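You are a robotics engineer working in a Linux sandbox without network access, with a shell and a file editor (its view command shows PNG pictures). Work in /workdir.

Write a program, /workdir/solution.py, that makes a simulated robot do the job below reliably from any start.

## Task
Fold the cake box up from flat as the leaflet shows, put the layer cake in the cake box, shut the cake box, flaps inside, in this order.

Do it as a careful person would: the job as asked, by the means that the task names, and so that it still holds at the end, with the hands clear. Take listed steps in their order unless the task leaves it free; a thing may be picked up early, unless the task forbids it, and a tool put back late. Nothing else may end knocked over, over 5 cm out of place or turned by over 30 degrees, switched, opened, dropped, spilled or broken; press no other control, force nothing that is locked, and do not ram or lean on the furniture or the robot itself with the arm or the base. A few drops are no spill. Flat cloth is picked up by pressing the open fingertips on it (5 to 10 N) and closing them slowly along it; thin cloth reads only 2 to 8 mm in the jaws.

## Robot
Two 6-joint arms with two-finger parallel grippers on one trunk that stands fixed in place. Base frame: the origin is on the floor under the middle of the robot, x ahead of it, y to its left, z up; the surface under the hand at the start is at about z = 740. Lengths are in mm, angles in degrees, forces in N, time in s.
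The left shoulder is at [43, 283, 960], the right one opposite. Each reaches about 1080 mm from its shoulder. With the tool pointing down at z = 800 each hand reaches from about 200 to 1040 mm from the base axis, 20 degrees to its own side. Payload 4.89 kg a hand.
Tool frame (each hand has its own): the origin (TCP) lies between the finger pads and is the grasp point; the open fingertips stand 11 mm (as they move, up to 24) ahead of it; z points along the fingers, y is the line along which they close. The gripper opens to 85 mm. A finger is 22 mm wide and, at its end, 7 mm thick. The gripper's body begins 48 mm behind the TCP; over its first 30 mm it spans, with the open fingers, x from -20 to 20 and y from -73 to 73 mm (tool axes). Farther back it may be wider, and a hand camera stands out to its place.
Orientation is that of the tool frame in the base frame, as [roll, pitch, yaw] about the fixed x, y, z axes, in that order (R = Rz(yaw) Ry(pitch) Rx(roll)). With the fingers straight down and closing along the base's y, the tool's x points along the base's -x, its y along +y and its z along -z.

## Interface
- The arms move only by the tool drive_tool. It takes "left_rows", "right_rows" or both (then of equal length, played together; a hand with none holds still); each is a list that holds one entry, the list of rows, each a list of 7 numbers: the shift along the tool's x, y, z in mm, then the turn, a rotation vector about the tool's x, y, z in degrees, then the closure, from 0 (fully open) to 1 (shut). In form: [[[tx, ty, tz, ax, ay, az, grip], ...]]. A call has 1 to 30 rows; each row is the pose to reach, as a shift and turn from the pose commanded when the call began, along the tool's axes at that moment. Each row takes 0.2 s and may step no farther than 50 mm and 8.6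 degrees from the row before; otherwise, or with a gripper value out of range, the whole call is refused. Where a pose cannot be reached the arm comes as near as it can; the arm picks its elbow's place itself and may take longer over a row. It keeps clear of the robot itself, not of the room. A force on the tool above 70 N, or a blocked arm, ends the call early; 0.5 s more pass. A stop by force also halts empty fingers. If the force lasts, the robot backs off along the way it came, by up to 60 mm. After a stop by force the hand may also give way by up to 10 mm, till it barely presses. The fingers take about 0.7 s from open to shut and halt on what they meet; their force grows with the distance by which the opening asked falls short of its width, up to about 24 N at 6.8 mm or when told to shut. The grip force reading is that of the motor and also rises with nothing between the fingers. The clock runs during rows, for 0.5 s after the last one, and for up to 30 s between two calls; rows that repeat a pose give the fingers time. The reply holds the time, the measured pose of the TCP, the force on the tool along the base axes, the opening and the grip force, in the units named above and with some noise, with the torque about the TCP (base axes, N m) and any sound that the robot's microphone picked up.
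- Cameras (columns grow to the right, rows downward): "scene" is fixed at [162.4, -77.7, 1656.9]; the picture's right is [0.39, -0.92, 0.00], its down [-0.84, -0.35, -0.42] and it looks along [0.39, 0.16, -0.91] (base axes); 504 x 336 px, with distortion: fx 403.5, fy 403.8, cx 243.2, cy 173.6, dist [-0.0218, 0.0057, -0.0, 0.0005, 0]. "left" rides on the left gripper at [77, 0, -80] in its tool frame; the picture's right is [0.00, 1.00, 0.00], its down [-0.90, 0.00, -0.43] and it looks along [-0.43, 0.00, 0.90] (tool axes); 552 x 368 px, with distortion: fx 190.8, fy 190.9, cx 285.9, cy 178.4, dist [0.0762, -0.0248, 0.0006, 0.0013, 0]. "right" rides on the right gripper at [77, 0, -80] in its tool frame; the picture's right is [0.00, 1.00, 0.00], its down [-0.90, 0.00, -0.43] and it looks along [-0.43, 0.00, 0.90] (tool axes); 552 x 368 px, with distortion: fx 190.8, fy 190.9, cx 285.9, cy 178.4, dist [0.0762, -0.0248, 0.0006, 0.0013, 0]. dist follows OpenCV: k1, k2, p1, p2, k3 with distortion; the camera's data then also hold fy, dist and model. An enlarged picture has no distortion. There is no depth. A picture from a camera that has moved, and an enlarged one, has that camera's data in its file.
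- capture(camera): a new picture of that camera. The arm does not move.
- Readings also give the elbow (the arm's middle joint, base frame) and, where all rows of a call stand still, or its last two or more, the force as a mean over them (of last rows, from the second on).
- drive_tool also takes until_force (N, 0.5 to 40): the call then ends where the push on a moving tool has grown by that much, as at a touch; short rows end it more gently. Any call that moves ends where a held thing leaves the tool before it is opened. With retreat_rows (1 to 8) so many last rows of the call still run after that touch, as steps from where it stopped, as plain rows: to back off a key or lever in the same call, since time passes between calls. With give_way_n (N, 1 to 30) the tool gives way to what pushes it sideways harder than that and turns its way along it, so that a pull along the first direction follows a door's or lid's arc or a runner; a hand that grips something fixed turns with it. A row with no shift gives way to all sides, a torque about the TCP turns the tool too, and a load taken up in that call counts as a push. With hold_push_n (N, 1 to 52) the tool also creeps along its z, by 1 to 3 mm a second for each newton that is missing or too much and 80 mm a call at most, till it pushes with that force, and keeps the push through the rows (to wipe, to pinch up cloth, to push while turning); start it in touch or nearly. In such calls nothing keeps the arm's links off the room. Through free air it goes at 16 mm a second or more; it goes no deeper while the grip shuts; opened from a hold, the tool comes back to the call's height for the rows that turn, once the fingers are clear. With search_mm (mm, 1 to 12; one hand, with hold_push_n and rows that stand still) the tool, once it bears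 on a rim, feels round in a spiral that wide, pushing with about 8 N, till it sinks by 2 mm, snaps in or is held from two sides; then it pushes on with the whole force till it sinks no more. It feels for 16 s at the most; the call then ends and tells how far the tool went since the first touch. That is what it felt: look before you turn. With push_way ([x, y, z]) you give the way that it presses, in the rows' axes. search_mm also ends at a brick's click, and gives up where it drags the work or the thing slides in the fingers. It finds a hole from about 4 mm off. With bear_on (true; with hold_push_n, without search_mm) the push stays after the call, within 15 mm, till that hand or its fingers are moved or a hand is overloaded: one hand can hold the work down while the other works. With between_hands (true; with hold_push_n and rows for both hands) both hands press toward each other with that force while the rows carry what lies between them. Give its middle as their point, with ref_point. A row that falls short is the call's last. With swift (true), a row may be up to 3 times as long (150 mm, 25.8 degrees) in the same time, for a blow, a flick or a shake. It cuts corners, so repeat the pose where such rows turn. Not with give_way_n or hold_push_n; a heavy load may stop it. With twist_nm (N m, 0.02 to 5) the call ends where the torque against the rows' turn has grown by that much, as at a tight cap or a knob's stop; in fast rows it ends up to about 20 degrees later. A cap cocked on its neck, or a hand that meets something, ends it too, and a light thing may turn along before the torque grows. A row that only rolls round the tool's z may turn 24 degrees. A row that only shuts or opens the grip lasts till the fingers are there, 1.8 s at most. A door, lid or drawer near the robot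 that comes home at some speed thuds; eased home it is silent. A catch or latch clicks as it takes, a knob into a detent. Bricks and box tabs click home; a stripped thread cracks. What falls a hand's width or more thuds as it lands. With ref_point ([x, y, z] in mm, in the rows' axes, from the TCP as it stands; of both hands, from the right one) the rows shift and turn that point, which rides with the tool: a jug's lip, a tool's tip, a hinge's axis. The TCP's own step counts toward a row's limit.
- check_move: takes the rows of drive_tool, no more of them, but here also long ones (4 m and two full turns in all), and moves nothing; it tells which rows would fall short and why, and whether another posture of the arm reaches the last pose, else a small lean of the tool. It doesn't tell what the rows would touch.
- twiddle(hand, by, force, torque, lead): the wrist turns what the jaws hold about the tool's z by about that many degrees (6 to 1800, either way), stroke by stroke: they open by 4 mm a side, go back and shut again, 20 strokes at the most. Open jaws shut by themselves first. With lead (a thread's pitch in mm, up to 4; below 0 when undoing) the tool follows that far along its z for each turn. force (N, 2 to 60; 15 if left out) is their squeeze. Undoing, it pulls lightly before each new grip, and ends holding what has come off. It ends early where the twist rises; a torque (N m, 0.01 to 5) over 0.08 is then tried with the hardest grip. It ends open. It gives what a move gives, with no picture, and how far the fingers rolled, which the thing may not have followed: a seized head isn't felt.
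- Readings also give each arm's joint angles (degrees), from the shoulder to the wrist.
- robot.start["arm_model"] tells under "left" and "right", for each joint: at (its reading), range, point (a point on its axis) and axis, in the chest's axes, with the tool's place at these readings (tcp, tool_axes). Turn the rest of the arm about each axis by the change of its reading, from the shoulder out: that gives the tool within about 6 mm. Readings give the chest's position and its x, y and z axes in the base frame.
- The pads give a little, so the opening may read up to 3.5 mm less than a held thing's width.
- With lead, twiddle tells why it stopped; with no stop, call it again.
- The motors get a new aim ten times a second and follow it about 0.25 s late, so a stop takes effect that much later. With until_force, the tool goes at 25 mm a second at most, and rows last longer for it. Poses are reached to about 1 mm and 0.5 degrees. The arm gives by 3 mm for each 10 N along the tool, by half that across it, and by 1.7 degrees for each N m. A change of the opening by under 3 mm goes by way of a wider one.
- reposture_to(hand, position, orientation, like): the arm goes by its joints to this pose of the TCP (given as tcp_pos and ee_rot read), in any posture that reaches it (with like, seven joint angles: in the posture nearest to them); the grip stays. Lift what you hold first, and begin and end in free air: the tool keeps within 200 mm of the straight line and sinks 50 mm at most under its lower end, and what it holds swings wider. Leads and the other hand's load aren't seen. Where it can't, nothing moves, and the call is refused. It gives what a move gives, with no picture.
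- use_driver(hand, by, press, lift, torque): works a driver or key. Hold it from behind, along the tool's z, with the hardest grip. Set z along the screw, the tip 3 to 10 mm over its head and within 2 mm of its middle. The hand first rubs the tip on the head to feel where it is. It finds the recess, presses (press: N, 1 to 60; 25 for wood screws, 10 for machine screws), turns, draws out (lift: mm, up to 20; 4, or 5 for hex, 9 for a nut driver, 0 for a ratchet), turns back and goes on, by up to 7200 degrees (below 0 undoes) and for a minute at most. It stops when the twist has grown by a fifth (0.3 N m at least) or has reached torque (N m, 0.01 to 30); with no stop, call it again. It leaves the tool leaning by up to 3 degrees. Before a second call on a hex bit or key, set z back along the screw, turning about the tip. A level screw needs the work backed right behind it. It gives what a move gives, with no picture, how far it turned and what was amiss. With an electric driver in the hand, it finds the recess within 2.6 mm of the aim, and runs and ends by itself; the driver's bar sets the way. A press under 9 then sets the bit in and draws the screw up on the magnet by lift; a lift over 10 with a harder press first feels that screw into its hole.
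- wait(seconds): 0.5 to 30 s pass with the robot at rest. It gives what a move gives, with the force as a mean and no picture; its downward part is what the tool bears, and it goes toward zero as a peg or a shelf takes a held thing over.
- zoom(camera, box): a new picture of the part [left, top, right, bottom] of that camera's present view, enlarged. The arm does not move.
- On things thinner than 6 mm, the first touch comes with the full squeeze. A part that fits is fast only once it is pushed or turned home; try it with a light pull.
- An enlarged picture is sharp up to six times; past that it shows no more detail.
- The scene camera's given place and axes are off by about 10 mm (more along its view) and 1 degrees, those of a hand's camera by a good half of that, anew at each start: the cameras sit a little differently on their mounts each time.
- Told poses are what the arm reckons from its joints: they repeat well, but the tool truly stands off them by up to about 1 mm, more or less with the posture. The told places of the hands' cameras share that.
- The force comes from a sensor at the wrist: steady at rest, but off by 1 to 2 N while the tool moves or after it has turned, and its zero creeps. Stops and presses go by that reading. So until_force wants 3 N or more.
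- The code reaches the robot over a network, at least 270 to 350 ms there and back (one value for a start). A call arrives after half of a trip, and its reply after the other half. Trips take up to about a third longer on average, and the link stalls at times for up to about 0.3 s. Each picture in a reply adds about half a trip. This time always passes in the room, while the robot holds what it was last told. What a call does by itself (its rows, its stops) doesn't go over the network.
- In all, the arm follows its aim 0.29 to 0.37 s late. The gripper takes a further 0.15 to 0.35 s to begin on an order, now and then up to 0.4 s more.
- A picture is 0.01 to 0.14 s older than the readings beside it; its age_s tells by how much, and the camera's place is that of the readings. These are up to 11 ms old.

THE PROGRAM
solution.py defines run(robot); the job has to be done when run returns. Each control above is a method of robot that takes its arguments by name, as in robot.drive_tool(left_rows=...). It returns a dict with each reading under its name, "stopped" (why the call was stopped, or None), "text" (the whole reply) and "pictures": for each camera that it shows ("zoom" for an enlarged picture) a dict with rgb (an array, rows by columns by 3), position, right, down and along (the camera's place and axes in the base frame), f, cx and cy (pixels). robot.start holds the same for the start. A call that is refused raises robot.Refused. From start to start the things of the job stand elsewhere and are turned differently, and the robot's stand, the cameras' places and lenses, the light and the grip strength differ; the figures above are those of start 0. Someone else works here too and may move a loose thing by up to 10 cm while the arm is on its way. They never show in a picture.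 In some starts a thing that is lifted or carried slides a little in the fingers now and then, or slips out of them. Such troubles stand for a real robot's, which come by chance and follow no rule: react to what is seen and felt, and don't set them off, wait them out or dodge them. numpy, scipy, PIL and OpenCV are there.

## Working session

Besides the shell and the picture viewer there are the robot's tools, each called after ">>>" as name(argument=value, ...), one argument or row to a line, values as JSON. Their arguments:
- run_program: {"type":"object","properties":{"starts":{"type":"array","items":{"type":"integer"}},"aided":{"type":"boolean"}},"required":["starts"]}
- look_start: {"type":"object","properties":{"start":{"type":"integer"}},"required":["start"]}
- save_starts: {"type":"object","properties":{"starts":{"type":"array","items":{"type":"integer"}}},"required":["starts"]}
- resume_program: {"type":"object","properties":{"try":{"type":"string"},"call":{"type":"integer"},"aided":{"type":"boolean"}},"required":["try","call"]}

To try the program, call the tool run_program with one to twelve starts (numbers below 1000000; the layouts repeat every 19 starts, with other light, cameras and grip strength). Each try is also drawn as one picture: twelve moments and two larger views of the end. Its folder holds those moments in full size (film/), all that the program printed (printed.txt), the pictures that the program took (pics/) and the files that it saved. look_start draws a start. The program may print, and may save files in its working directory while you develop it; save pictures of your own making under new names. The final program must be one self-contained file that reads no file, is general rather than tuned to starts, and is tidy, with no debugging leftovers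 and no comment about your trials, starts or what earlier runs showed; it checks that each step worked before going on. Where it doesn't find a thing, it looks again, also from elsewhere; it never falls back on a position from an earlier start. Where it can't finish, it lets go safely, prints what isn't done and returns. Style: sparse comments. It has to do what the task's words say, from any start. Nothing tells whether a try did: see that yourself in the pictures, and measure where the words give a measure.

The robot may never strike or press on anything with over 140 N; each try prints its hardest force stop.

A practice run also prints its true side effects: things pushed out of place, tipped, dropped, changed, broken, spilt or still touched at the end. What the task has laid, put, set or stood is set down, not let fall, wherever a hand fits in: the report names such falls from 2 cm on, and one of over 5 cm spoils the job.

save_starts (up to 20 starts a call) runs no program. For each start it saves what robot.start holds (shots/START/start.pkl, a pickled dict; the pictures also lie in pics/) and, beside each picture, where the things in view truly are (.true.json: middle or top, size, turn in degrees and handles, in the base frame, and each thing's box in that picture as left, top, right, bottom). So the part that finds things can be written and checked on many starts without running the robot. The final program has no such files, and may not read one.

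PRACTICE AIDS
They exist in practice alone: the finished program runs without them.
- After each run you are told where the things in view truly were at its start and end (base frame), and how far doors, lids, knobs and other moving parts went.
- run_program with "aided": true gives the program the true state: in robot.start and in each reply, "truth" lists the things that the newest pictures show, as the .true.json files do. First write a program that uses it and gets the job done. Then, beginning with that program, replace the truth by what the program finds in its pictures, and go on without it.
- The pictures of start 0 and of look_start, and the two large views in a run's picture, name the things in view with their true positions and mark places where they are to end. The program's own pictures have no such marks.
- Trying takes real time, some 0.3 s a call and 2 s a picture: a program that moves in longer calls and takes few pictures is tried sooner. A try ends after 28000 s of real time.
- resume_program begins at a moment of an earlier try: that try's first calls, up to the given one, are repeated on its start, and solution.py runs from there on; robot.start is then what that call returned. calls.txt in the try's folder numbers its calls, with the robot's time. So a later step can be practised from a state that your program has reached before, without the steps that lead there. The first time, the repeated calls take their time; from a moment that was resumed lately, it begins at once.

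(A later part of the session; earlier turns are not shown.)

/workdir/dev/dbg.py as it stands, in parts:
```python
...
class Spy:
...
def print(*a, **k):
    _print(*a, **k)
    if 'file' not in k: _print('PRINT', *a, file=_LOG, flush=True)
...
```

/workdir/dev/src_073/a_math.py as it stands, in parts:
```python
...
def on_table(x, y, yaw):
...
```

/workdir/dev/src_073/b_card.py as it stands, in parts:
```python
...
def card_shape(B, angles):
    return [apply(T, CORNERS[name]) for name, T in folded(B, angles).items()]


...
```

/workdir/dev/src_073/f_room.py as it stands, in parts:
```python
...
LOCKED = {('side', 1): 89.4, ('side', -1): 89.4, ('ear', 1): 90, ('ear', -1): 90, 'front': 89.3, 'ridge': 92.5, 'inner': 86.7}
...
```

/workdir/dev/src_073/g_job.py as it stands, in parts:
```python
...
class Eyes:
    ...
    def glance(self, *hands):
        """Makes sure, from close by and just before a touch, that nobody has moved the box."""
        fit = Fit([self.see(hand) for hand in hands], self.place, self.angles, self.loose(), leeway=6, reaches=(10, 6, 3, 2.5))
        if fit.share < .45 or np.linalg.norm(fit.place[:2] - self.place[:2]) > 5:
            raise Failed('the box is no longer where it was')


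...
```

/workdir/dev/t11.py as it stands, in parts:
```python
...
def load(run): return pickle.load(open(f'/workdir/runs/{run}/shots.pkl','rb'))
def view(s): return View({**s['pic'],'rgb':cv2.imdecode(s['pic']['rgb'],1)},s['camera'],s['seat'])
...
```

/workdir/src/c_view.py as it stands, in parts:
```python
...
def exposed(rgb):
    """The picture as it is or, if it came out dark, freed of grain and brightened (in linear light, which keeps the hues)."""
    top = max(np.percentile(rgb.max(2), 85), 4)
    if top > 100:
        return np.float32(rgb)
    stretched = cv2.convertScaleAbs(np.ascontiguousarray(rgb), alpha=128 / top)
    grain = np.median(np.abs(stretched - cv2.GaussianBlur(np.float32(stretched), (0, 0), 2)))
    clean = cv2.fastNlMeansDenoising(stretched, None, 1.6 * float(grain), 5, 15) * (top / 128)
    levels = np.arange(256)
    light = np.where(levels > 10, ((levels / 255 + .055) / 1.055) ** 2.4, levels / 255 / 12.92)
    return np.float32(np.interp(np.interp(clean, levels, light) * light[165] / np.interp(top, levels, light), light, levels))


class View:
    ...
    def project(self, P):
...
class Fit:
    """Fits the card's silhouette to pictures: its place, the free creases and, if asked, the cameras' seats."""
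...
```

```bash
cd /workdir; grep -h -A3 "^    cake \[" runs/082_start5*/log.txt | grep glance | cut -c1-70; echo; grep -h "glance FAILED" runs/06[3-9]*/log.txt runs/07*/log.txt | sed 's/.*share/share/' | cut -c1-75; cat > dev/t23.py <<'E'
import sys; sys.path.insert(0,'/workdir/dev')
from t11 import *
S=load('082_start2312'); ss=[s for s in S if s['n'] in (225,227,244,259)]
print([(s['n'],s['camera']) for s in S if s['doing'].startswith('putting')])
ims=[]
for s in ss:
    v=view(s); loose=[n for n in s['angles'] if n not in LOCKED]
    f=Fit([v],s['place'],s['angles'],loose,leeway=6,reaches=(10,6,3,2.5)); m=f.matches[0]
    print(s['n'],f.share,f.place-s['place'],m['found'].mean(),np.median(m['scale']))
    im=cv2.resize(np.uint8(v.rgb[...,::-1]),None,fx=2,fy=2); cd=cv2.cvtColor(cv2.resize(np.uint8((v.card+1)*127),None,fx=2,fy=2),cv2.COLOR_GRAY2BGR)
    for P in card_shape(on_table(*f.place),f.angles): cv2.polylines(cd,[np.int32(v.project(P)*2+.5)],True,(255,128,0),1)
    T=np.array(list(f.poses.values())); P=np.einsum('nij,nj->ni',T[m['panel'],:3,:3],m['flat'])+T[m['panel'],:3,3]
    for uv,e in zip(v.project(P),f.error): cv2.circle(cd,tuple(np.int32(uv*2+.5).tolist()),2,(0,255,0) if abs(e)<2 else (0,200,255) if e<90 else (0,0,255),-1)
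    ims.append(np.hstack([im[:500,150:950],cd[:500,150:950]]))
cv2.imwrite('pics/m.png',np.vstack(ims[-3:]))
E
python3 dev/t23.py
```

```text
    glance l err[1.5 -0.6 0.1] d0.8 sh0.95 n187
    glance l err[1.4 -0.6 0.2] d0.8 sh0.91 n165
    glance l err[0.5 0.7 0.3] d0.5 sh0.82 n212
    glance l err[0.6 0.2 0.2] d0.9 sh0.72 n218
    glance l err[0.6 -0.6 0.3] d0.8 sh0.98 n119
    glance l err[0.8 0.1 -0.4] d0.6 sh0.94 n95
    glance l err[0.3 -0.1 -0.3] d0.8 sh0.97 n175
    glance l err[-0.5 0.4 -0.3] d0.4 sh0.96 n155
    glance l err[2.5 -1.1 0.3] d1.3 sh0.95 n198
    glance l err[2.1 -0.8 0.5] d0.8 sh0.91 n176
    glance l err[2.9 -0.9 1.0] d1.7 sh0.94 n133
    glance l err[2.5 -0.9 0.5] d1.3 sh0.98 n106
    glance l err[0.5 -2.6 0.3] d1.8 sh0.94 n140
    glance l err[-0.1 -1.9 0.5] d1.1 sh0.93 n107

share 0.02 err[-28.6 -71.7 17.5] was err[-37.1 -80.8 14.6] 
share 0.07 err[-42.2 -34.4 19.1] was err[-42.4 -23.4 10.8] s+=80 s-=73 e+=7
share 0.17 err[-61.0 0.7 -2.2] was err[-77.6 -25.7 11.2] s+=80 s-=78 e+=73 
share 0.07 err[-73.9 62.1 0.1] was err[-73.9 68.9 1.1] s+=89 s-=89 e+=90 e-
share 0.03 err[42.7 29.6 8.7] was err[42.2 31.0 4.4] s+=81 s-=75 e+=75 e-=7
share 0.23 err[-25.5 5.3 -8.6] was err[-49.1 17.8 -12.0] s+=89 s-=89 e+=90 
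share 0.58 err[30.1 0.6 -0.3] was err[30.2 6.4 1.1] s+=89 s-=89 e+=90 e-=90
share 0.05 err[-13.2 -89.8 16.0] was err[-13.7 -88.3 14.0] s+=89 s-=89 e+=9
share 0.10 err[-42.3 94.8 -1.4] was err[-40.5 91.6 -1.2] 
share 0.13 err[13.3 -88.2 5.6] was err[32.9 -89.0 2.1] s+=90 s-=90 e+=90 e-
share 0.03 err[-19.8 -45.1 10.9] was err[-12.9 -37.1 10.1] s+=90 s-=90 e+=9
share 0.06 err[1.2 -42.7 0.0] was err[2.9 -40.1 -5.2] s+=90 s-=90 e+=90 e-=
share 0.10 err[-34.2 -45.1 5.9] was err[-27.5 -47.8 6.7] s+=82 e+=-27
share 0.02 err[12.7 -71.2 -9.2] was err[21.7 -72.2 -11.0] s+=82 s-=80 e+=-2
share 0.04 err[-22.9 -103.4 -6.9] was err[-22.1 -97.0 -7.9] s+=89 s-=89 e+=
share 0.08 err[-42.4 -47.5 -1.2] was err[-47.0 -49.5 -6.6] s+=82 e+=-26
share 0.98 err[0.0 1.0 0.2] was err[-45.7 10.2 3.4] s+=81 s-=74 e+=75 e-=75
share 0.04 err[52.7 -12.7 -12.1] was err[68.8 -7.8 -13.7] s+=90 s-=89 e+=90
share 0.03 err[76.8 -50.8 9.4] was err[83.1 -50.2 5.9] s+=89 s-=89 e+=90 e-
share 0.04 err[23.5 -22.9 -17.8] was err[26.1 -27.9 -11.2] s+=89 s-=89 e+=9
share 0.01 err[-81.0 48.4 -11.1] was err[-84.2 49.0 -12.0] s-=83 e-=-29
share 0.04 err[-29.1 -51.7 13.2] was err[-45.2 -51.5 11.2] s+=82 s-=81 e+=-
share 0.07 err[0.9 -75.4 0.2] was err[7.3 -73.7 -0.8] s+=89 s-=89 e+=90 e-=
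share 0.04 err[-9.0 -18.4 -0.7] was err[-16.7 -32.8 -2.9] s+=90 s-=90 e+=90
share 0.16 err[-72.3 0.8 -2.5] was err[-79.1 -10.1 -8.7] s+=90 s-=90 e+=90 
share 0.12 err[52.4 -27.8 14.0] was err[61.1 -38.2 7.8] s+=90 s-=90 e+=90 e
share 0.17 err[-0.8 27.8 3.9] was err[-18.4 35.2 2.3] 
share 0.14 err[59.9 2.4 -1.4] was err[62.6 -5.0 -6.7] s+=81 s-=74 e+=75 e-=
share 0.30 err[-0.5 -19.4 -0.1] was err[28.0 -33.2 4.3] s+=89 s-=89 e+=90 e
share 0.08 err[-7.3 -48.8 18.6] was err[-12.3 -44.1 13.1] s+=89 s-=89 e+=90
share 0.11 err[-1.3 51.5 -7.4] was err[-18.2 56.4 -13.8] s+=89 s-=89 e+=90 
share 0.96 err[0.6 -0.5 -0.6] was err[-30.9 6.6 -5.9] s+=89 s-=89 e+=90 e-=
share 0.18 err[-12.5 -99.9 0.4] was err[-11.3 -82.2 -2.4] s+=89 s-=89 e+=90
share 0.75 err[1.0 -1.4 0.8] was err[0.6 -9.6 0.1] s+=89 s-=89 e+=90 e-=90 
[(218, 'left'), (220, 'right'), (222, 'right'), (225, 'left'), (227, 'left'), (232, 'left'), (233, 'right'), (235, 'left'), (237, 'right'), (239, 'right'), (242, 'left'), (244, 'left'), (249, 'left'), (250, 'right'), (252, 'left'), (254, 'right'), (256, 'right'), (259, 'left'), (264, 'left'), (265, 'right'), (267, 'left'), (269, 'right'), (271, 'right'), (274, 'left'), (276, 'left'), (281, 'left'), (282, 'right')]
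225 0.7045454545454546 [1.2 3.7 1.6] 0.7348484848484849 0.575544897465215
227 0.41414141414141414 [-0.5  4.2 -0.3] 0.45454545454545453 0.576102383304654
244 0.41284403669724773 [-0.1 -0.3  0.4] 0.46788990825688076 0.5748021391973023
259 0.3786407766990291 [-0.4  4.2  0.2] 0.39805825242718446 0.5777664579060142
```

View /workdir/pics/m.png

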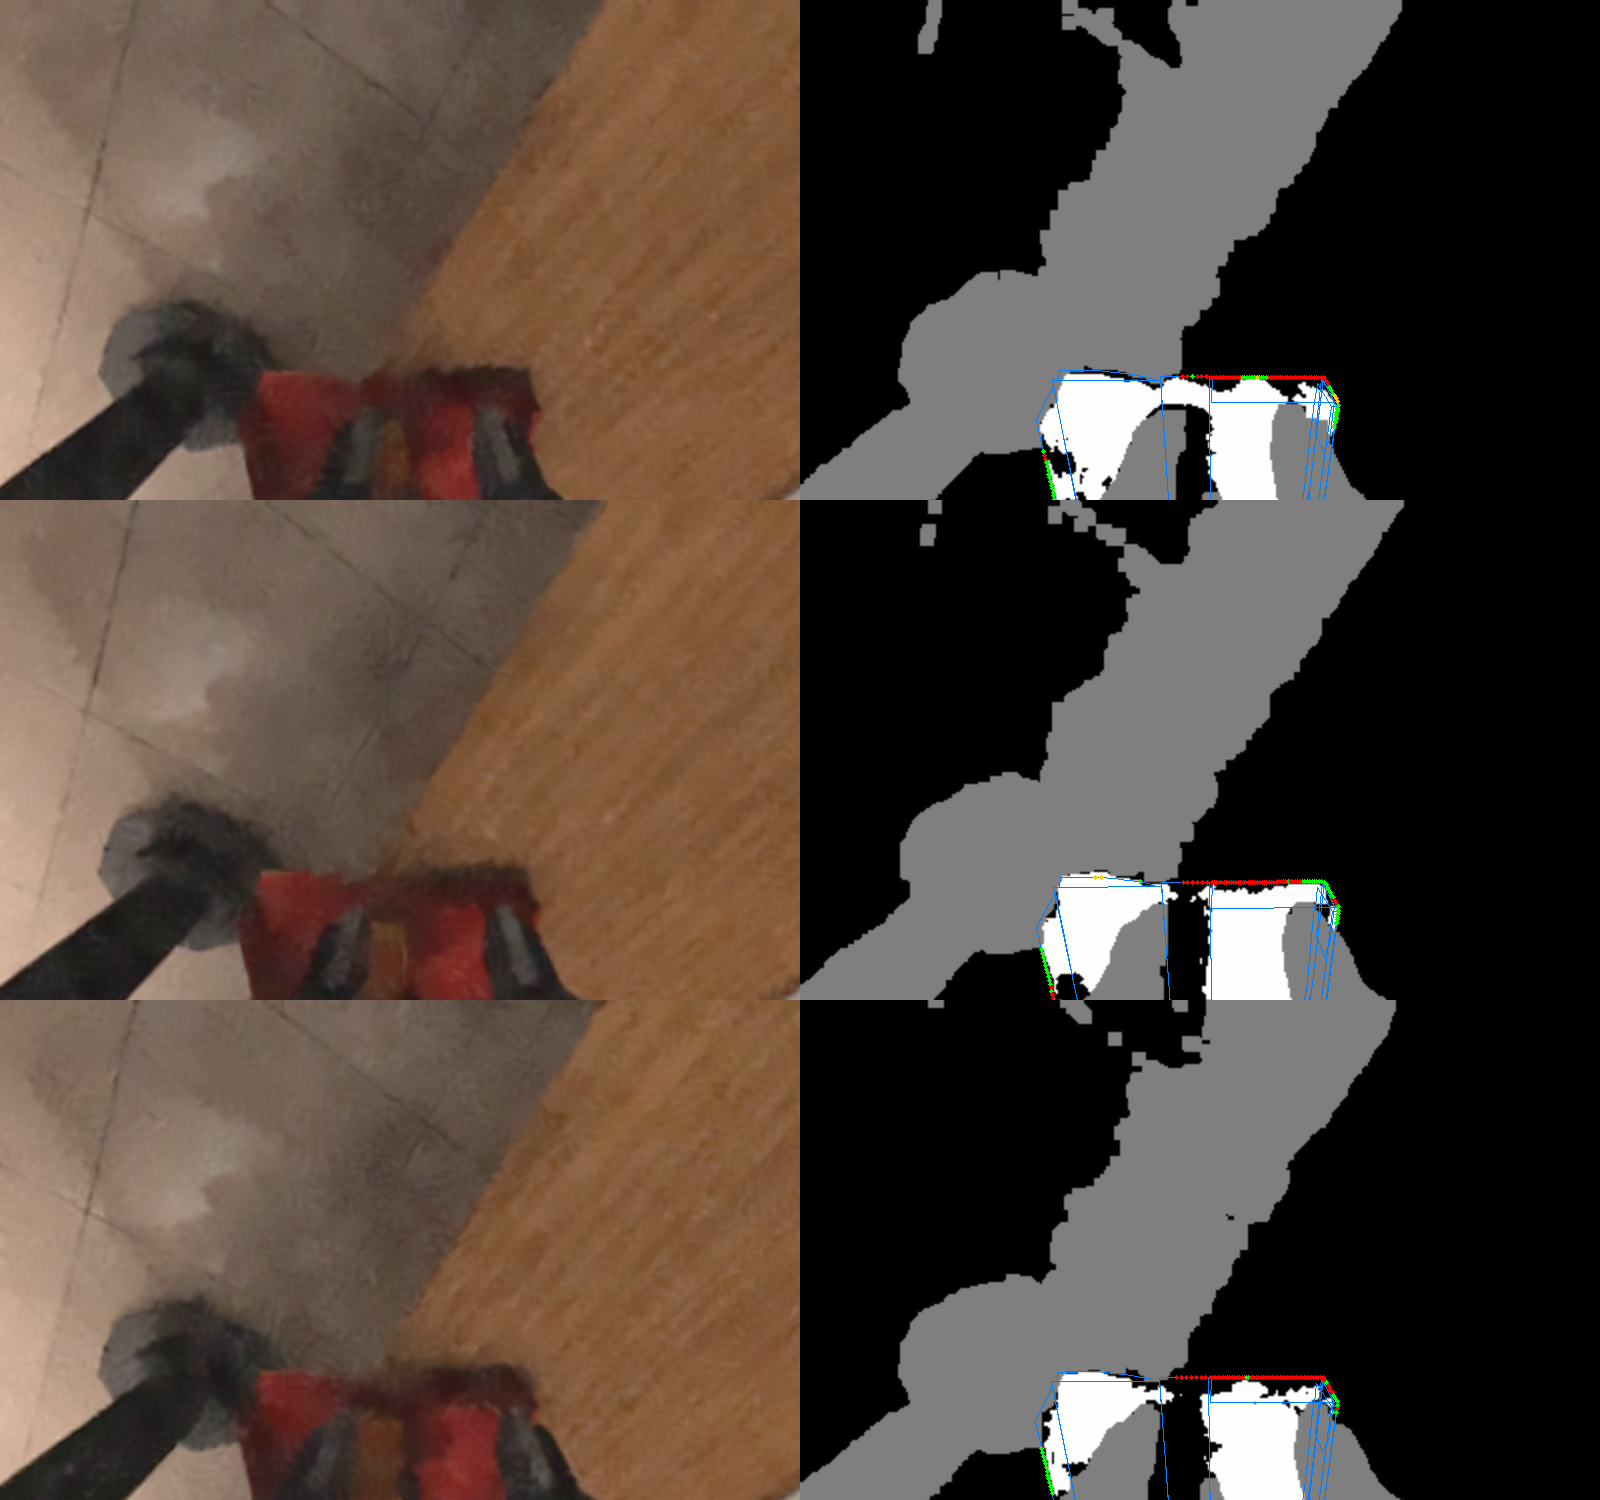

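```bash
cd /workdir; cat > dev/t24.py <<'E'
import sys; sys.path.insert(0,'/workdir/dev')
import t11
from t11 import *
S=[s for s in load('082_start2312') if s['camera']=='left' and s['n']>12]
def make(h,pre,target=165,win=(5,15),post=0):
    def ex(rgb):
        top = max(np.percentile(rgb.max(2), 85), 4)
        st = cv2.convertScaleAbs(np.ascontiguousarray(rgb), alpha=128 / top)
        grain = np.median(np.abs(st - cv2.GaussianBlur(np.float32(st), (0, 0), 2)))
        if pre: st=cv2.GaussianBlur(st,(0,0),pre)
        clean = (cv2.fastNlMeansDenoising(st, None, h * float(grain), *win) if h else st) * (top / 128)
        if post: clean=cv2.GaussianBlur(clean,(0,0),post)
        levels = np.arange(256)
        light = np.where(levels > 10, ((levels / 255 + .055) / 1.055) ** 2.4, levels / 255 / 12.92)
        return np.float32(np.interp(np.interp(clean, levels, light) * light[target] / np.interp(top, levels, light), light, levels))
    return ex
def truth(s):
    b=s['things']['cake box']; return np.array([*b['centre'][:2],b['yaw']])
from multiprocessing import Pool
def job(a):
    t11.exposed=make(*a); R=[]
    for s in S:
        v=view(s); locked=s['n']>154; loose=[n for n in s['angles'] if not(locked and n in LOCKED) and n!='ridge']
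        f=Fit([v],s['place'],s['angles'],loose,leeway=6,reaches=(10,6,3,2.5))
        R.append((f.share,np.linalg.norm((f.place-s['place'])[:2]),s['n']))
    R=np.array(R); g=np.isin(R[:,2],(225,227,242,244,259,274,276))
    return f'{a} mean share {R[:,0].mean():.3f} med d {np.median(R[:,1]):.1f} carry '+' '.join(f'{a:.2f}/{b:.1f}' for a,b,_ in R[g])
with Pool(4) as p:
    for r in p.map(job,[(1.6,0),(1.2,0),(1.0,0),(.8,0,165,(5,15),.7),(1.1,0,165,(3,11)),(1.3,0,165,(3,7)),(1.6,0,165,(3,7)),(0,1.0),(0,1.4),(.5,.8),(.8,.8),(1.2,0,200)]): print(r)
E
python3 dev/t24.py
```

```text
(1.6, 0) mean share 0.684 med d 1.3 carry 0.70/3.8 0.41/4.2 0.52/3.0 0.41/0.3 0.38/4.2 0.47/2.6 0.50/3.0
(1.2, 0) mean share 0.714 med d 1.4 carry 0.76/3.0 0.46/2.8 0.57/2.7 0.40/0.7 0.45/2.3 0.54/2.1 0.54/2.5
(1.0, 0) mean share 0.730 med d 1.4 carry 0.69/2.9 0.52/2.5 0.66/1.3 0.47/1.1 0.50/3.1 0.59/1.7 0.61/2.5
(0.8, 0, 165, (5, 15), 0.7) mean share 0.755 med d 1.4 carry 0.72/2.2 0.48/0.9 0.64/2.0 0.48/0.9 0.58/3.3 0.61/1.9 0.69/2.4
(1.1, 0, 165, (3, 11)) mean share 0.752 med d 1.3 carry 0.74/3.0 0.47/1.5 0.65/1.4 0.60/0.7 0.65/3.3 0.58/1.2 0.66/3.0
(1.3, 0, 165, (3, 7)) mean share 0.778 med d 1.2 carry 0.76/2.2 0.52/0.9 0.71/1.3 0.45/0.5 0.57/3.0 0.58/1.6 0.68/1.9
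(1.6, 0, 165, (3, 7)) mean share 0.791 med d 1.3 carry 0.74/3.0 0.55/1.9 0.78/1.7 0.54/0.6 0.59/2.9 0.60/1.6 0.69/1.8
(0, 1.0) mean share 0.770 med d 1.4 carry 0.68/2.0 0.52/1.0 0.66/1.5 0.44/1.2 0.63/2.6 0.82/3.0 0.60/2.3
(0, 1.4) mean share 0.773 med d 1.6 carry 0.75/3.6 0.49/0.9 0.67/2.8 0.47/1.8 0.60/2.7 0.70/2.6 0.62/2.3
(0.5, 0.8) mean share 0.769 med d 1.3 carry 0.74/3.0 0.48/2.0 0.65/2.1 0.50/0.6 0.61/3.5 0.64/2.4 0.72/2.1
(0.8, 0.8) mean share 0.737 med d 1.4 carry 0.75/3.3 0.40/3.0 0.61/4.9 0.39/0.2 0.49/3.2 0.58/2.7 0.64/2.0
(1.2, 0, 200) mean share 0.727 med d 1.4 carry 0.75/3.1 0.49/2.9 0.58/3.1 0.38/1.5 0.47/2.5 0.56/2.2 0.52/2.5
```

```bash
cd /workdir; sed -i 's/for r in p.map(job,.*): print(r)/for r in p.map(job,[(2.0,0,165,(3,7)),(2.5,0,165,(3,7)),(1.6,0,165,(3,5)),(2.2,0,165,(3,5)),(3,0,165,(3,5)),(2,0,165,(1,5)),(2,0,165,(5,5)),(2.5,0,165,(3,3))]): print(r)/' dev/t24.py; python3 dev/t24.py
```

```text
(2.0, 0, 165, (3, 7)) mean share 0.793 med d 1.3 carry 0.76/2.7 0.62/1.9 0.73/2.1 0.60/0.6 0.64/2.6 0.59/1.7 0.67/1.5
(2.5, 0, 165, (3, 7)) mean share 0.794 med d 1.3 carry 0.81/3.0 0.60/1.8 0.76/2.2 0.58/1.1 0.59/2.4 0.59/1.6 0.65/1.3
(1.6, 0, 165, (3, 5)) mean share 0.780 med d 1.3 carry 0.75/2.4 0.55/2.4 0.69/1.6 0.48/0.4 0.63/3.3 0.62/1.8 0.59/2.0
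(2.2, 0, 165, (3, 5)) mean share 0.794 med d 1.3 carry 0.79/2.9 0.61/1.1 0.75/1.9 0.49/0.2 0.64/2.2 0.71/2.0 0.61/1.7
(3, 0, 165, (3, 5)) mean share 0.791 med d 1.3 carry 0.75/2.5 0.59/0.3 0.68/2.0 0.49/1.3 0.53/3.0 0.71/2.3 0.59/1.7
(2, 0, 165, (1, 5)) mean share 0.772 med d 1.4 carry 0.71/1.8 0.58/1.8 0.72/1.2 0.50/0.9 0.60/2.8 0.64/2.3 0.69/1.9
(2, 0, 165, (5, 5)) mean share 0.788 med d 1.4 carry 0.80/2.7 0.55/0.5 0.70/2.3 0.47/1.4 0.69/2.8 0.68/2.0 0.61/1.7
(2.5, 0, 165, (3, 3)) mean share 0.763 med d 1.3 carry 0.73/2.0 0.50/1.3 0.62/1.1 0.38/0.7 0.60/3.3 0.76/2.0 0.64/2.3
```

```bash
cd /workdir; sed -i 's/None, 1.6 \* float(grain), 5, 15)/None, 2 * float(grain), 3, 7)/' src/c_view.py; sed -i 's/if fit.share < .45 or np.linalg.norm/if fit.share < .4 or np.linalg.norm/' src/g_job.py; diff -r dev/src_073 src; cat > dev/dark.py <<'E'


# ---- test: the right camera is made as dark as the darkest real one ----
_rng = np.random.default_rng(1)
def _darken(pic):
    v = pic['rgb'].astype(np.float32)
    l = np.where(v > 10.3, ((v / 255 + .055) / 1.055) ** 2.4, v / 255 / 12.92) / 55
    v = np.where(l > .0031308, 1.055 * np.maximum(l, 1e-9) ** (1 / 2.4) - .055, 12.92 * l) * 255
    n = .87 * _rng.normal(size=v.shape[:2] + (1,)) + .5 * _rng.normal(size=v.shape)
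    n = cv2.GaussianBlur(np.float32(n), (0, 0), .55); n *= 2.1 / n.std()
    pic['rgb'] = np.uint8(np.clip(np.round(v + n), 0, 255))
_plain_note = Spy.note
def _note(s, r):
    _plain_note(s, r)
    if s.start['pictures']['left']['rgb'].mean() > 40 and 'right' in (r.get('pictures') or {}):
        _darken(r['pictures']['right'])
Spy.note = _note
E
dev/build.sh dbg.py dark.py && python3 dev/fake.py 19 | grep -E "PRINT|survey|cake|end|Error" | cut -c1-150
```

```text
diff -r dev/src_073/c_view.py src/c_view.py
3a4,16
> def exposed(rgb):
>     """The picture as it is or, if it came out dark, freed of grain and brightened (in linear light, which keeps the hues)."""
>     top = max(np.percentile(rgb.max(2), 85), 4)
>     if top > 100:
>         return np.float32(rgb)
>     stretched = cv2.convertScaleAbs(np.ascontiguousarray(rgb), alpha=128 / top)
>     grain = np.median(np.abs(stretched - cv2.GaussianBlur(np.float32(stretched), (0, 0), 2)))
>     clean = cv2.fastNlMeansDenoising(stretched, None, 2 * float(grain), 3, 7) * (top / 128)
>     levels = np.arange(256)
>     light = np.where(levels > 10, ((levels / 255 + .055) / 1.055) ** 2.4, levels / 255 / 12.92)
>     return np.float32(np.interp(np.interp(clean, levels, light) * light[165] / np.interp(top, levels, light), light, levels))
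> 
> 
9c22
<         self.rgb = picture['rgb'].astype(np.float32)
---
>         self.rgb = exposed(picture['rgb'])
diff -r dev/src_073/g_job.py src/g_job.py
114c114
<         if fit.share < .45 or np.linalg.norm(fit.place[:2] - self.place[:2]) > 5:
---
>         if fit.share < .4 or np.linalg.norm(fit.place[:2] - self.place[:2]) > 5:
The box is folded up and shut, with the cake in it.
survey #9 t13 [437.0 150.1 320.0] err[-0.1 0.1 0.0] sh1.00 cake [496.9 -134.0 137.9] err[-0.1 -0.1 -0.1]
    cake in False err[-0.1 -0.1 -0.1] [-254.7 59.1 0.0]
put_cake [] #184
    cake [497.8 -134.4 138.1] err[0.8 0.2 0.1]
    cake in True err[-135.0 221.7 -47.0] [0.0 10.0 0.0]
PRINT The box is folded up and shut, with the cake in it.
end #252 t442 
```

```bash
cd /workdir; python3 - <<'E'
import sys; sys.path.insert(0,'dev')
from t11 import *
for v in (0,3,99): print(v, exposed(np.full((368,552,3),v,np.uint8)).mean())
E
```

```text
0 0.0
3 144.7762
99 165.0
```

>>> run_program(
  starts=[2312,5067,5123,5004,5090],
  aided=true,
)

```text
start 2312: the program ran to its end; ended at 573 s after 294 calls; force stops 0; side effects: none; picture: runs/083_start2312/film.png
truly, at the start (base frame, mm): cake box middle [779.0, 71.0, 741.0], turned -141.0 degrees; layer cake middle [625.0, -81.0, 767.0], turned -49.0 degrees; cake box inside top [780.0, 70.0, 742.0], turned -141.0 degrees; cake board middle [625.0, -81.0, 746.0], turned -53.0 degrees; cake box inner wall middle [706.0, 162.0, 741.0], turned to -0.0 degrees (shut 90.0, open 0.0); cake box left front ear middle [819.0, 199.0, 741.0], turned to -0.0 degrees (shut 90.0, open 0.0); cake box right side middle [692.0, 1.0, 741.0], turned to -0.0 degrees (shut 90.0, open 0.0); cake box wall top middle [720.0, 144.0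, 741.0], turned to -0.0 degrees (shut 90.0, open 0.0); cake box right lid wing middle [788.0, -102.0, 741.0], turned to 0.0 degrees (shut 90.0, open 0.0); cake box right front ear middle [646.0, 59.0, 741.0], turned to -0.0 degrees (shut 90.0, open 0.0); cake box front wall middle [735.0, 126.0, 741.0], turned to -0.0 degrees (shut 90.0, open 0.0); cake box left side middle [866.0, 142.0, 741.0], turned to -0.0 degrees (shut 90.0, open 0.0)
truly, at the end (base frame, mm): cake box inside top [775.0, 148.0, 742.0], turned 78.0 degrees; cake box lid middle [774.0, 149.0, 782.0], turned to 89.7 degrees (shut 90.0, open 0.0); cake box right lid wing middle [794.0, 234.0, 767.0], turned to 87.3 degrees (shut 90.0, open 0.0); cake box left lid wing middle [758.0, 62.0, 767.0], turned to 87.3 degrees (shut 90.0, open 0.0); cake box right side middle [795.0, 237.0, 762.0], turned to 89.0 degrees (shut 90.0, open 0.0); cake box left side middle [758.0, 59.0, 762.0], turned to 89.0 degrees (shut 90.0, open 0.0); cake box wall top middle [823.0, 138.0, 783.0], turned to 87.2 degrees (shut 90.0, open 0.0); cake box back wall middle [728.0, 158.0, 762.0], turned to 91.2 degrees (shut 90.0, open 0.0); cake box inner wall middle [820.0, 139.0, 763.0], turned to 91.8 degrees (shut 90.0, open 0.0); cake box front wall middle [825.0, 138.0, 762.0], turned to 89.3 degrees (shut 90.0, open 0.0); cake board middle [625.0, -81.0, 746.0], turned -53.0 degrees; box leaflet middle [1043.0, -116.0, 873.0], turned -136.0 degrees
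truly, parts that move: cake box inner wall turns from 90 (shut) to 0 (open) degrees: -0 at the start, -0 to 149.9 on the way, 91.8 at the end; cake box left front ear turns from 90 (shut) to 0 (open) degrees: -0 at the start, -34.5 to 146.5 on the way, 89.5 at the end; cake box right side turns from 90 (shut) to 0 (open) degrees: -0 at the start, -0.1 to 153.8 on the way, 89 at the end; cake box wall top turns from 90 (shut) to 0 (open) degrees: -0 at the start, -0 to 89.5 on the way, 87.2 at the end; cake box right lid wing turns from 90 (shut) to 0 (open) degrees: 0 at the start, -5.7 to 98.6 on the way, 87.3 at the end; cake box right front ear turns from 90 (shut) to 0 (open) degrees: -0 at the start, -37.9 to 144.1 on the way, 89.5 at the end; cake box front wall turns from 90 (shut) to 0 (open) degrees: -0 at the start, -0.1 to 90.6 on the way, 89.3 at the end; cake box left side turns from 90 (shut) to 0 (open) degrees: -0 at the start, -0 to 153 on the way, 89 at the end
The box is folded up and shut, with the cake in it.

start 5067: the program ran to its end; ended at 864 s after 460 calls; force stops 0; side effects: none; picture: runs/083_start5067/film.png
truly, at the start (base frame, mm): cake box middle [779.0, 71.0, 741.0], turned -141.0 degrees; layer cake middle [625.0, -81.0, 767.0], turned -49.0 degrees; cake box inside top [780.0, 70.0, 742.0], turned -141.0 degrees; cake board middle [625.0, -81.0, 746.0], turned -53.0 degrees; cake box inner wall middle [706.0, 162.0, 741.0], turned to -0.0 degrees (shut 90.0, open 0.0); cake box wall top middle [720.0, 144.0, 741.0], turned to -0.0 degrees (shut 90.0, open 0.0); cake box right front ear middle [646.0, 59.0, 741.0], turned to -0.0 degrees (shut 90.0, open 0.0); cake box front wall middle [735.0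, 126.0, 741.0], turned to -0.0 degrees (shut 90.0, open 0.0); cake box right lid wing middle [788.0, -102.0, 741.0], turned to 0.0 degrees (shut 90.0, open 0.0); cake box right side middle [692.0, 1.0, 741.0], turned to -0.0 degrees (shut 90.0, open 0.0); cake box left front ear middle [819.0, 199.0, 741.0], turned to -0.0 degrees (shut 90.0, open 0.0); cake box back wall middle [824.0, 16.0, 741.0], turned to 0.0 degrees (shut 90.0, open 0.0); cake box lid middle [866.0, -36.0, 741.0], turned to 0.0 degrees (shut 90.0, open 0.0); cake box lid flap middle [906.0, -85.0, 741.0], turned to 0.0 degrees (shut 90.0, open 0.0); cake box left side middle [866.0, 142.0, 741.0], turned to -0.0 degrees (shut 90.0, open 0.0)
truly, at the end (base frame, mm): cake box middle [775.0, 147.0, 741.0], turned 79.0 degrees; layer cake middle [768.0, 150.0, 757.0], turned -98.0 degrees; cake box inside top [774.0, 147.0, 742.0], turned 79.0 degrees; cake box right side middle [792.0, 237.0, 762.0], turned to 89.1 degrees (shut 90.0, open 0.0); cake box left side middle [758.0, 57.0, 762.0], turned to 89.0 degrees (shut 90.0, open 0.0); cake box wall top middle [822.0, 138.0, 783.0], turned to 85.9 degrees (shut 90.0, open 0.0); cake box inner wall middle [819.0, 139.0, 763.0], turned to 93.1 degrees (shut 90.0, open 0.0); cake box front wall middle [824.0, 138.0, 762.0], turned to 89.3 degrees (shut 90.0, open 0.0); cake box right lid wing middle [656.0, 270.0, 752.0], turned to 43.8 degrees (shut 90.0, open 0.0); cake box left lid wing middle [618.0, 77.0, 752.0], turned to 43.4 degrees (shut 90.0, open 0.0); cake box back wall middle [705.0, 161.0, 741.0], turned to -0.0 degrees (shut 90.0, open 0.0); cake box lid middle [640.0, 173.0, 741.0], turned to 0.2 degrees (shut 90.0, open 0.0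); cake box lid flap middle [592.0, 182.0, 758.0], turned to 81.9 degrees (shut 90.0, open 0.0); cake board middle [625.0, -82.0, 746.0], turned -53.0 degrees; box leaflet middle [1043.0, -116.0, 873.0], turned -136.0 degrees
truly, parts that move: cake box inner wall turns from 90 (shut) to 0 (open) degrees: -0 at the start, -0 to 149.3 on the way, 93.1 at the end; cake box wall top turns from 90 (shut) to 0 (open) degrees: -0 at the start, -0 to 87.8 on the way, 85.9 at the end; cake box right front ear turns from 90 (shut) to 0 (open) degrees: -0 at the start, -39.5 to 142.6 on the way, 89.5 at the end; cake box front wall turns from 90 (shut) to 0 (open) degrees: -0 at the start, -0.2 to 90.6 on the way, 89.3 at the end; cake box right lid wing turns from 90 (shut) to 0 (open) degrees: 0 at the start, -7.5 to 88.2 on the way, 43.8 at the end; cake box right side turns from 90 (shut) to 0 (open) degrees: -0 at the start, -0.1 to 154.2 on the way, 89.1 at the end; cake box left front ear turns from 90 (shut) to 0 (open) degrees: -0 at the start, -35.9 to 137.9 on the way, 89.5 at the end; cake box back wall turns from 90 (shut) to 0 (open) degrees: 0 at the start, -0.4 to 0.2 on the way, -0 at the end
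putting the cake in: the cake cannot be made out
putting the cake in: the cake cannot be made out
putting the cake in: the cake cannot be made out
putting the cake in: the cake cannot be made out
Not done: putting the cake in and what comes after it (it did not work in five attempts).

start 5123: the program ran to its end; ended at 549 s after 276 calls; force stops 0; side effects: none; picture: runs/083_start5123/film.png
truly, at the start (base frame, mm): cake box middle [392.0, 143.0, 741.0], turned 102.0 degrees; layer cake middle [456.0, -172.0, 767.0], turned -87.0 degrees; cake box inside top [391.0, 143.0, 742.0], turned 102.0 degrees; box leaflet middle [732.0, 113.0, 873.0], turned -87.0 degrees; cake box right front ear middle [442.0, 268.0, 741.0], turned to -0.0 degrees (shut 90.0, open 0.0); cake box inner wall middle [507.0, 167.0, 741.0], turned to -0.0 degrees (shut 90.0, open 0.0); cake box wall top middle [484.0, 163.0, 741.0], turned to -0.0 degrees (shut 90.0, open 0.0); cake board middle [456.0, -172.0, 746.0], turned -91.0 degrees; cake box front wall middle [462.0, 158.0, 741.0], turned to -0.0 degrees (shut 90.0, open 0.0); cake box right side middle [369.0, 252.0, 741.0], turned to -0.0 degrees (shut 90.0, open 0.0); cake box left front ear middle [488.0, 49.0, 741.0], turned to -0.0 degrees (shut 90.0, open 0.0); cake box back wall middle [323.0, 128.0, 741.0], turned to -0.0 degrees (shut 90.0, open 0.0); cake box left side middle [416.0, 33.0, 741.0], turned to -0.0 degrees (shut 90.0, open 0.0)
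truly, at the end (base frame, mm): cake box inside top [452.0, 112.0, 742.0], turned 112.0 degrees; cake box lid middle [451.0, 112.0, 782.0], turned to 89.4 degrees (shut 90.0, open 0.0); cake box right lid wing middle [420.0, 194.0, 767.0], turned to 87.3 degrees (shut 90.0, open 0.0); cake box left lid wing middle [486.0, 31.0, 767.0], turned to 87.3 degrees (shut 90.0, open 0.0); cake box right side middle [419.0, 197.0, 762.0], turned to 89.1 degrees (shut 90.0, open 0.0); cake box left side middle [487.0, 28.0, 762.0], turned to 89.1 degrees (shut 90.0, open 0.0); cake box wall top middle [497.0, 130.0, 783.0], turned to 90.0 degrees (shut 90.0, open 0.0); cake box back wall middle [408.0, 94.0, 762.0], turned to 91.2 degrees (shut 90.0, open 0.0); cake box inner wall middle [495.0, 129.0, 762.0], turned to 89.0 degrees (shut 90.0, open 0.0); cake box front wall middle [499.0, 131.0, 762.0], turned to 89.3 degrees (shut 90.0, open 0.0); cake board middle [456.0, -172.0, 746.0], turned -91.0 degrees; box leaflet middle [732.0, 113.0, 873.0], turned -87.0 degrees
truly, parts that move: cake box right front ear turns from 90 (shut) to 0 (open) degrees: -0 at the start, -50.9 to 144.3 on the way, 89.5 at the end; cake box inner wall turns from 90 (shut) to 0 (open) degrees: -0 at the start, -0 to 148.8 on the way, 89 at the end; cake box wall top turns from 90 (shut) to 0 (open) degrees: -0 at the start, -0 to 92.1 on the way, 90 at the end; cake box front wall turns from 90 (shut) to 0 (open) degrees: -0 at the start, -0.2 to 90.6 on the way, 89.3 at the end; cake box right side turns from 90 (shut) to 0 (open) degrees: -0 at the start, -0 to 156.9 on the way, 89.1 at the end; cake box left front ear turns from 90 (shut) to 0 (open) degrees: -0 at the start, -48.8 to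 140.4 on the way, 89.5 at the end; cake box back wall turns from 90 (shut) to 0 (open) degrees: -0 at the start, -1.2 to 92.1 on the way, 91.2 at the end; cake box left side turns from 90 (shut) to 0 (open) degrees: -0 at the start, -0 to 156.4 on the way, 89.1 at the end
The box is folded up and shut, with the cake in it.

start 5004: the program ran to its end; ended at 578 s after 296 calls; force stops 0; side effects: none; picture: runs/083_start5004/film.png
truly, at the start (base frame, mm): cake box middle [406.0, 194.0, 741.0], turned -108.0 degrees; layer cake middle [422.0, -131.0, 767.0], turned 176.0 degrees; cake box inside top [407.0, 193.0, 742.0], turned -108.0 degrees; cake box left side middle [441.0, 300.0, 741.0], turned to -0.0 degrees (shut 90.0, open 0.0); cake box left lid wing middle [572.0, 247.0, 741.0], turned to 0.0 degrees (shut 90.0, open 0.0); cake box left front ear middle [371.0, 323.0, 741.0], turned to -0.0 degrees (shut 90.0, open 0.0); cake box right lid wing middle [507.0, 52.0, 741.0], turned to 0.0 degrees (shut 90.0, open 0.0); box leaflet middle [730.0, 160.0, 873.0], turned -90.0 degrees; cake box back wall middle [473.0, 172.0, 741.0], turned to 0.0 degrees (shut 90.0, open 0.0); cake box lid flap middle [597.0, 131.0, 741.0], turned to 0.0 degrees (shut 90.0, open 0.0); cake box lid middle [537.0, 151.0, 741.0], turned to 0.0 degrees (shut 90.0, open 0.0); cake board middle [422.0, -131.0, 746.0], turned 172.0 degrees; cake box front wall middle [339.0, 216.0, 741.0], turned to -0.0 degrees (shut 90.0, open 0.0); cake box wall top middle [317.0, 223.0, 741.0], turned to -0.0 degrees (shut 90.0, open 0.0); cake box inner wall middle [295.0, 230.0, 741.0], turned to -0.0 degrees (shut 90.0, open 0.0); cake box right side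 middle [371.0, 87.0, 741.0], turned to -0.0 degrees (shut 90.0, open 0.0)
truly, at the end (base frame, mm): cake box inside top [455.0, 111.0, 742.0], turned 83.0 degrees; cake box lid middle [453.0, 111.0, 782.0], turned to 89.8 degrees (shut 90.0, open 0.0); cake box right lid wing middle [467.0, 198.0, 767.0], turned to 87.3 degrees (shut 90.0, open 0.0); cake box left lid wing middle [444.0, 23.0, 767.0], turned to 87.3 degrees (shut 90.0, open 0.0); cake box right side middle [468.0, 201.0, 762.0], turned to 88.9 degrees (shut 90.0, open 0.0); cake box left side middle [444.0, 20.0, 762.0], turned to 88.9 degrees (shut 90.0, open 0.0); cake box wall top middle [503.0, 104.0, 783.0], turned to 85.1 degrees (shut 90.0, open 0.0); cake box back wall middle [407.0, 117.0, 762.0], turned to 91.2 degrees (shut 90.0, open 0.0); cake box inner wall middle [500.0, 105.0, 763.0], turned to 93.8 degrees (shut 90.0, open 0.0); cake box front wall middle [505.0, 104.0, 762.0], turned to 89.3 degrees (shut 90.0, open 0.0); cake board middle [422.0, -131.0, 746.0], turned 172.0 degrees; box leaflet middle [730.0, 160.0, 873.0], turned -90.0 degrees
truly, parts that move: cake box left side turns from 90 (shut) to 0 (open) degrees: -0 at the start, -0 to 156.5 on the way, 88.9 at the end; cake box left lid wing turns from 90 (shut) to 0 (open) degrees: 0 at the start, 0 to 97 on the way, 87.3 at the end; cake box left front ear turns from 90 (shut) to 0 (open) degrees: -0 at the start, -48.8 to 146.2 on the way, 89.5 at the end; cake box right lid wing turns from 90 (shut) to 0 (open) degrees: 0 at the start, 0 to 100.9 on the way, 87.3 at the end; cake box back wall turns from 90 (shut) to 0 (open) degrees: 0 at the start, -0.5 to 92.1 on the way, 91.2 at the end; cake box lid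 flap turns from 90 (shut) to 0 (open) degrees: 0 at the start, 0 to 155.1 on the way, 90.7 at the end; cake box lid turns from 90 (shut) to 0 (open) degrees: 0 at the start, -0.1 to 97.3 on the way, 89.8 at the end; cake box front wall turns from 90 (shut) to 0 (open) degrees: -0 at the start, -0.2 to 93.3 on the way, 89.3 at the end
The box is folded up and shut, with the cake in it.

start 5090: the program ran to its end; ended at 711 s after 362 calls; force stops 0; side effects: none; picture: runs/083_start5090/film.png
truly, at the start (base frame, mm): cake box middle [468.0, 142.0, 741.0], turned 78.0 degrees; layer cake middle [568.0, -209.0, 767.0], turned 155.0 degrees; cake box inside top [467.0, 143.0, 742.0], turned 78.0 degrees; cake board middle [568.0, -209.0, 746.0], turned 151.0 degrees; box leaflet middle [726.0, 146.0, 873.0], turned -88.0 degrees; cake box right front ear middle [564.0, 236.0, 741.0], turned to -0.0 degrees (shut 90.0, open 0.0); cake box right side middle [492.0, 252.0, 741.0], turned to -0.0 degrees (shut 90.0, open 0.0); cake box left front ear middle [517.0, 17.0, 741.0], turned to -0.0 degrees (shut 90.0, open 0.0); cake box inner wall middle [582.0, 117.0, 741.0], turned to -0.0 degrees (shut 90.0, open 0.0); cake box wall top middle [560.0, 122.0, 741.0], turned to -0.0 degrees (shut 90.0, open 0.0); cake box left side middle [444.0, 33.0, 741.0], turned to -0.0 degrees (shut 90.0, open 0.0); cake box front wall middle [537.0, 127.0, 741.0], turned to -0.0 degrees (shut 90.0, open 0.0)
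truly, at the end (base frame, mm): cake box inside top [527.0, 52.0, 742.0], turned 95.0 degrees; cake box lid middle [526.0, 52.0, 782.0], turned to 90.1 degrees (shut 90.0, open 0.0); cake box right lid wing middle [521.0, 140.0, 767.0], turned to 87.3 degrees (shut 90.0, open 0.0); cake box left lid wing middle [535.0, -36.0, 767.0], turned to 87.3 degrees (shut 90.0, open 0.0); cake box right side middle [521.0, 143.0, 762.0], turned to 89.1 degrees (shut 90.0, open 0.0); cake box left side middle [536.0, -39.0, 762.0], turned to 89.1 degrees (shut 90.0, open 0.0); cake box wall top middle [576.0, 56.0, 783.0], turned to 89.6 degrees (shut 90.0, open 0.0); cake box back wall middle [479.0, 48.0, 762.0], turned to 90.9 degrees (shut 90.0, open 0.0); cake box inner wall middle [573.0, 55.0, 762.0], turned to 89.4 degrees (shut 90.0, open 0.0); cake box front wall middle [578.0, 56.0, 762.0], turned to 89.3 degrees (shut 90.0, open 0.0); box leaflet middle [726.0, 146.0, 873.0], turned -88.0 degrees; cake board middle [568.0, -209.0, 746.0], turned 151.0 degrees
truly, parts that move: cake box right front ear turns from 90 (shut) to 0 (open) degrees: -0 at the start, -48.3 to 144.8 on the way, 89.5 at the end; cake box right side turns from 90 (shut) to 0 (open) degrees: -0 at the start, -0 to 156.3 on the way, 89.1 at the end; cake box left front ear turns from 90 (shut) to 0 (open) degrees: -0 at the start, -48.8 to 145 on the way, 89.5 at the end; cake box inner wall turns from 90 (shut) to 0 (open) degrees: -0 at the start, -0 to 149.4 on the way, 89.4 at the end; cake box wall top turns from 90 (shut) to 0 (open) degrees: -0 at the start, -2.1 to 90.1 on the way, 89.6 at the end; cake box left side turns from 90 (shut) to 0 (open) degrees: -0 at the start, -0 to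 156.4 on the way, 89.1 at the end; cake box front wall turns from 90 (shut) to 0 (open) degrees: -0 at the start, -0.1 to 93.3 on the way, 89.3 at the end; cake box right lid wing turns from 90 (shut) to 0 (open) degrees: 0 at the start, 0 to 96.7 on the way, 87.3 at the end
locking the front wall: the inner wall jammed on the ears
The box is folded up and shut, with the cake in it.
```

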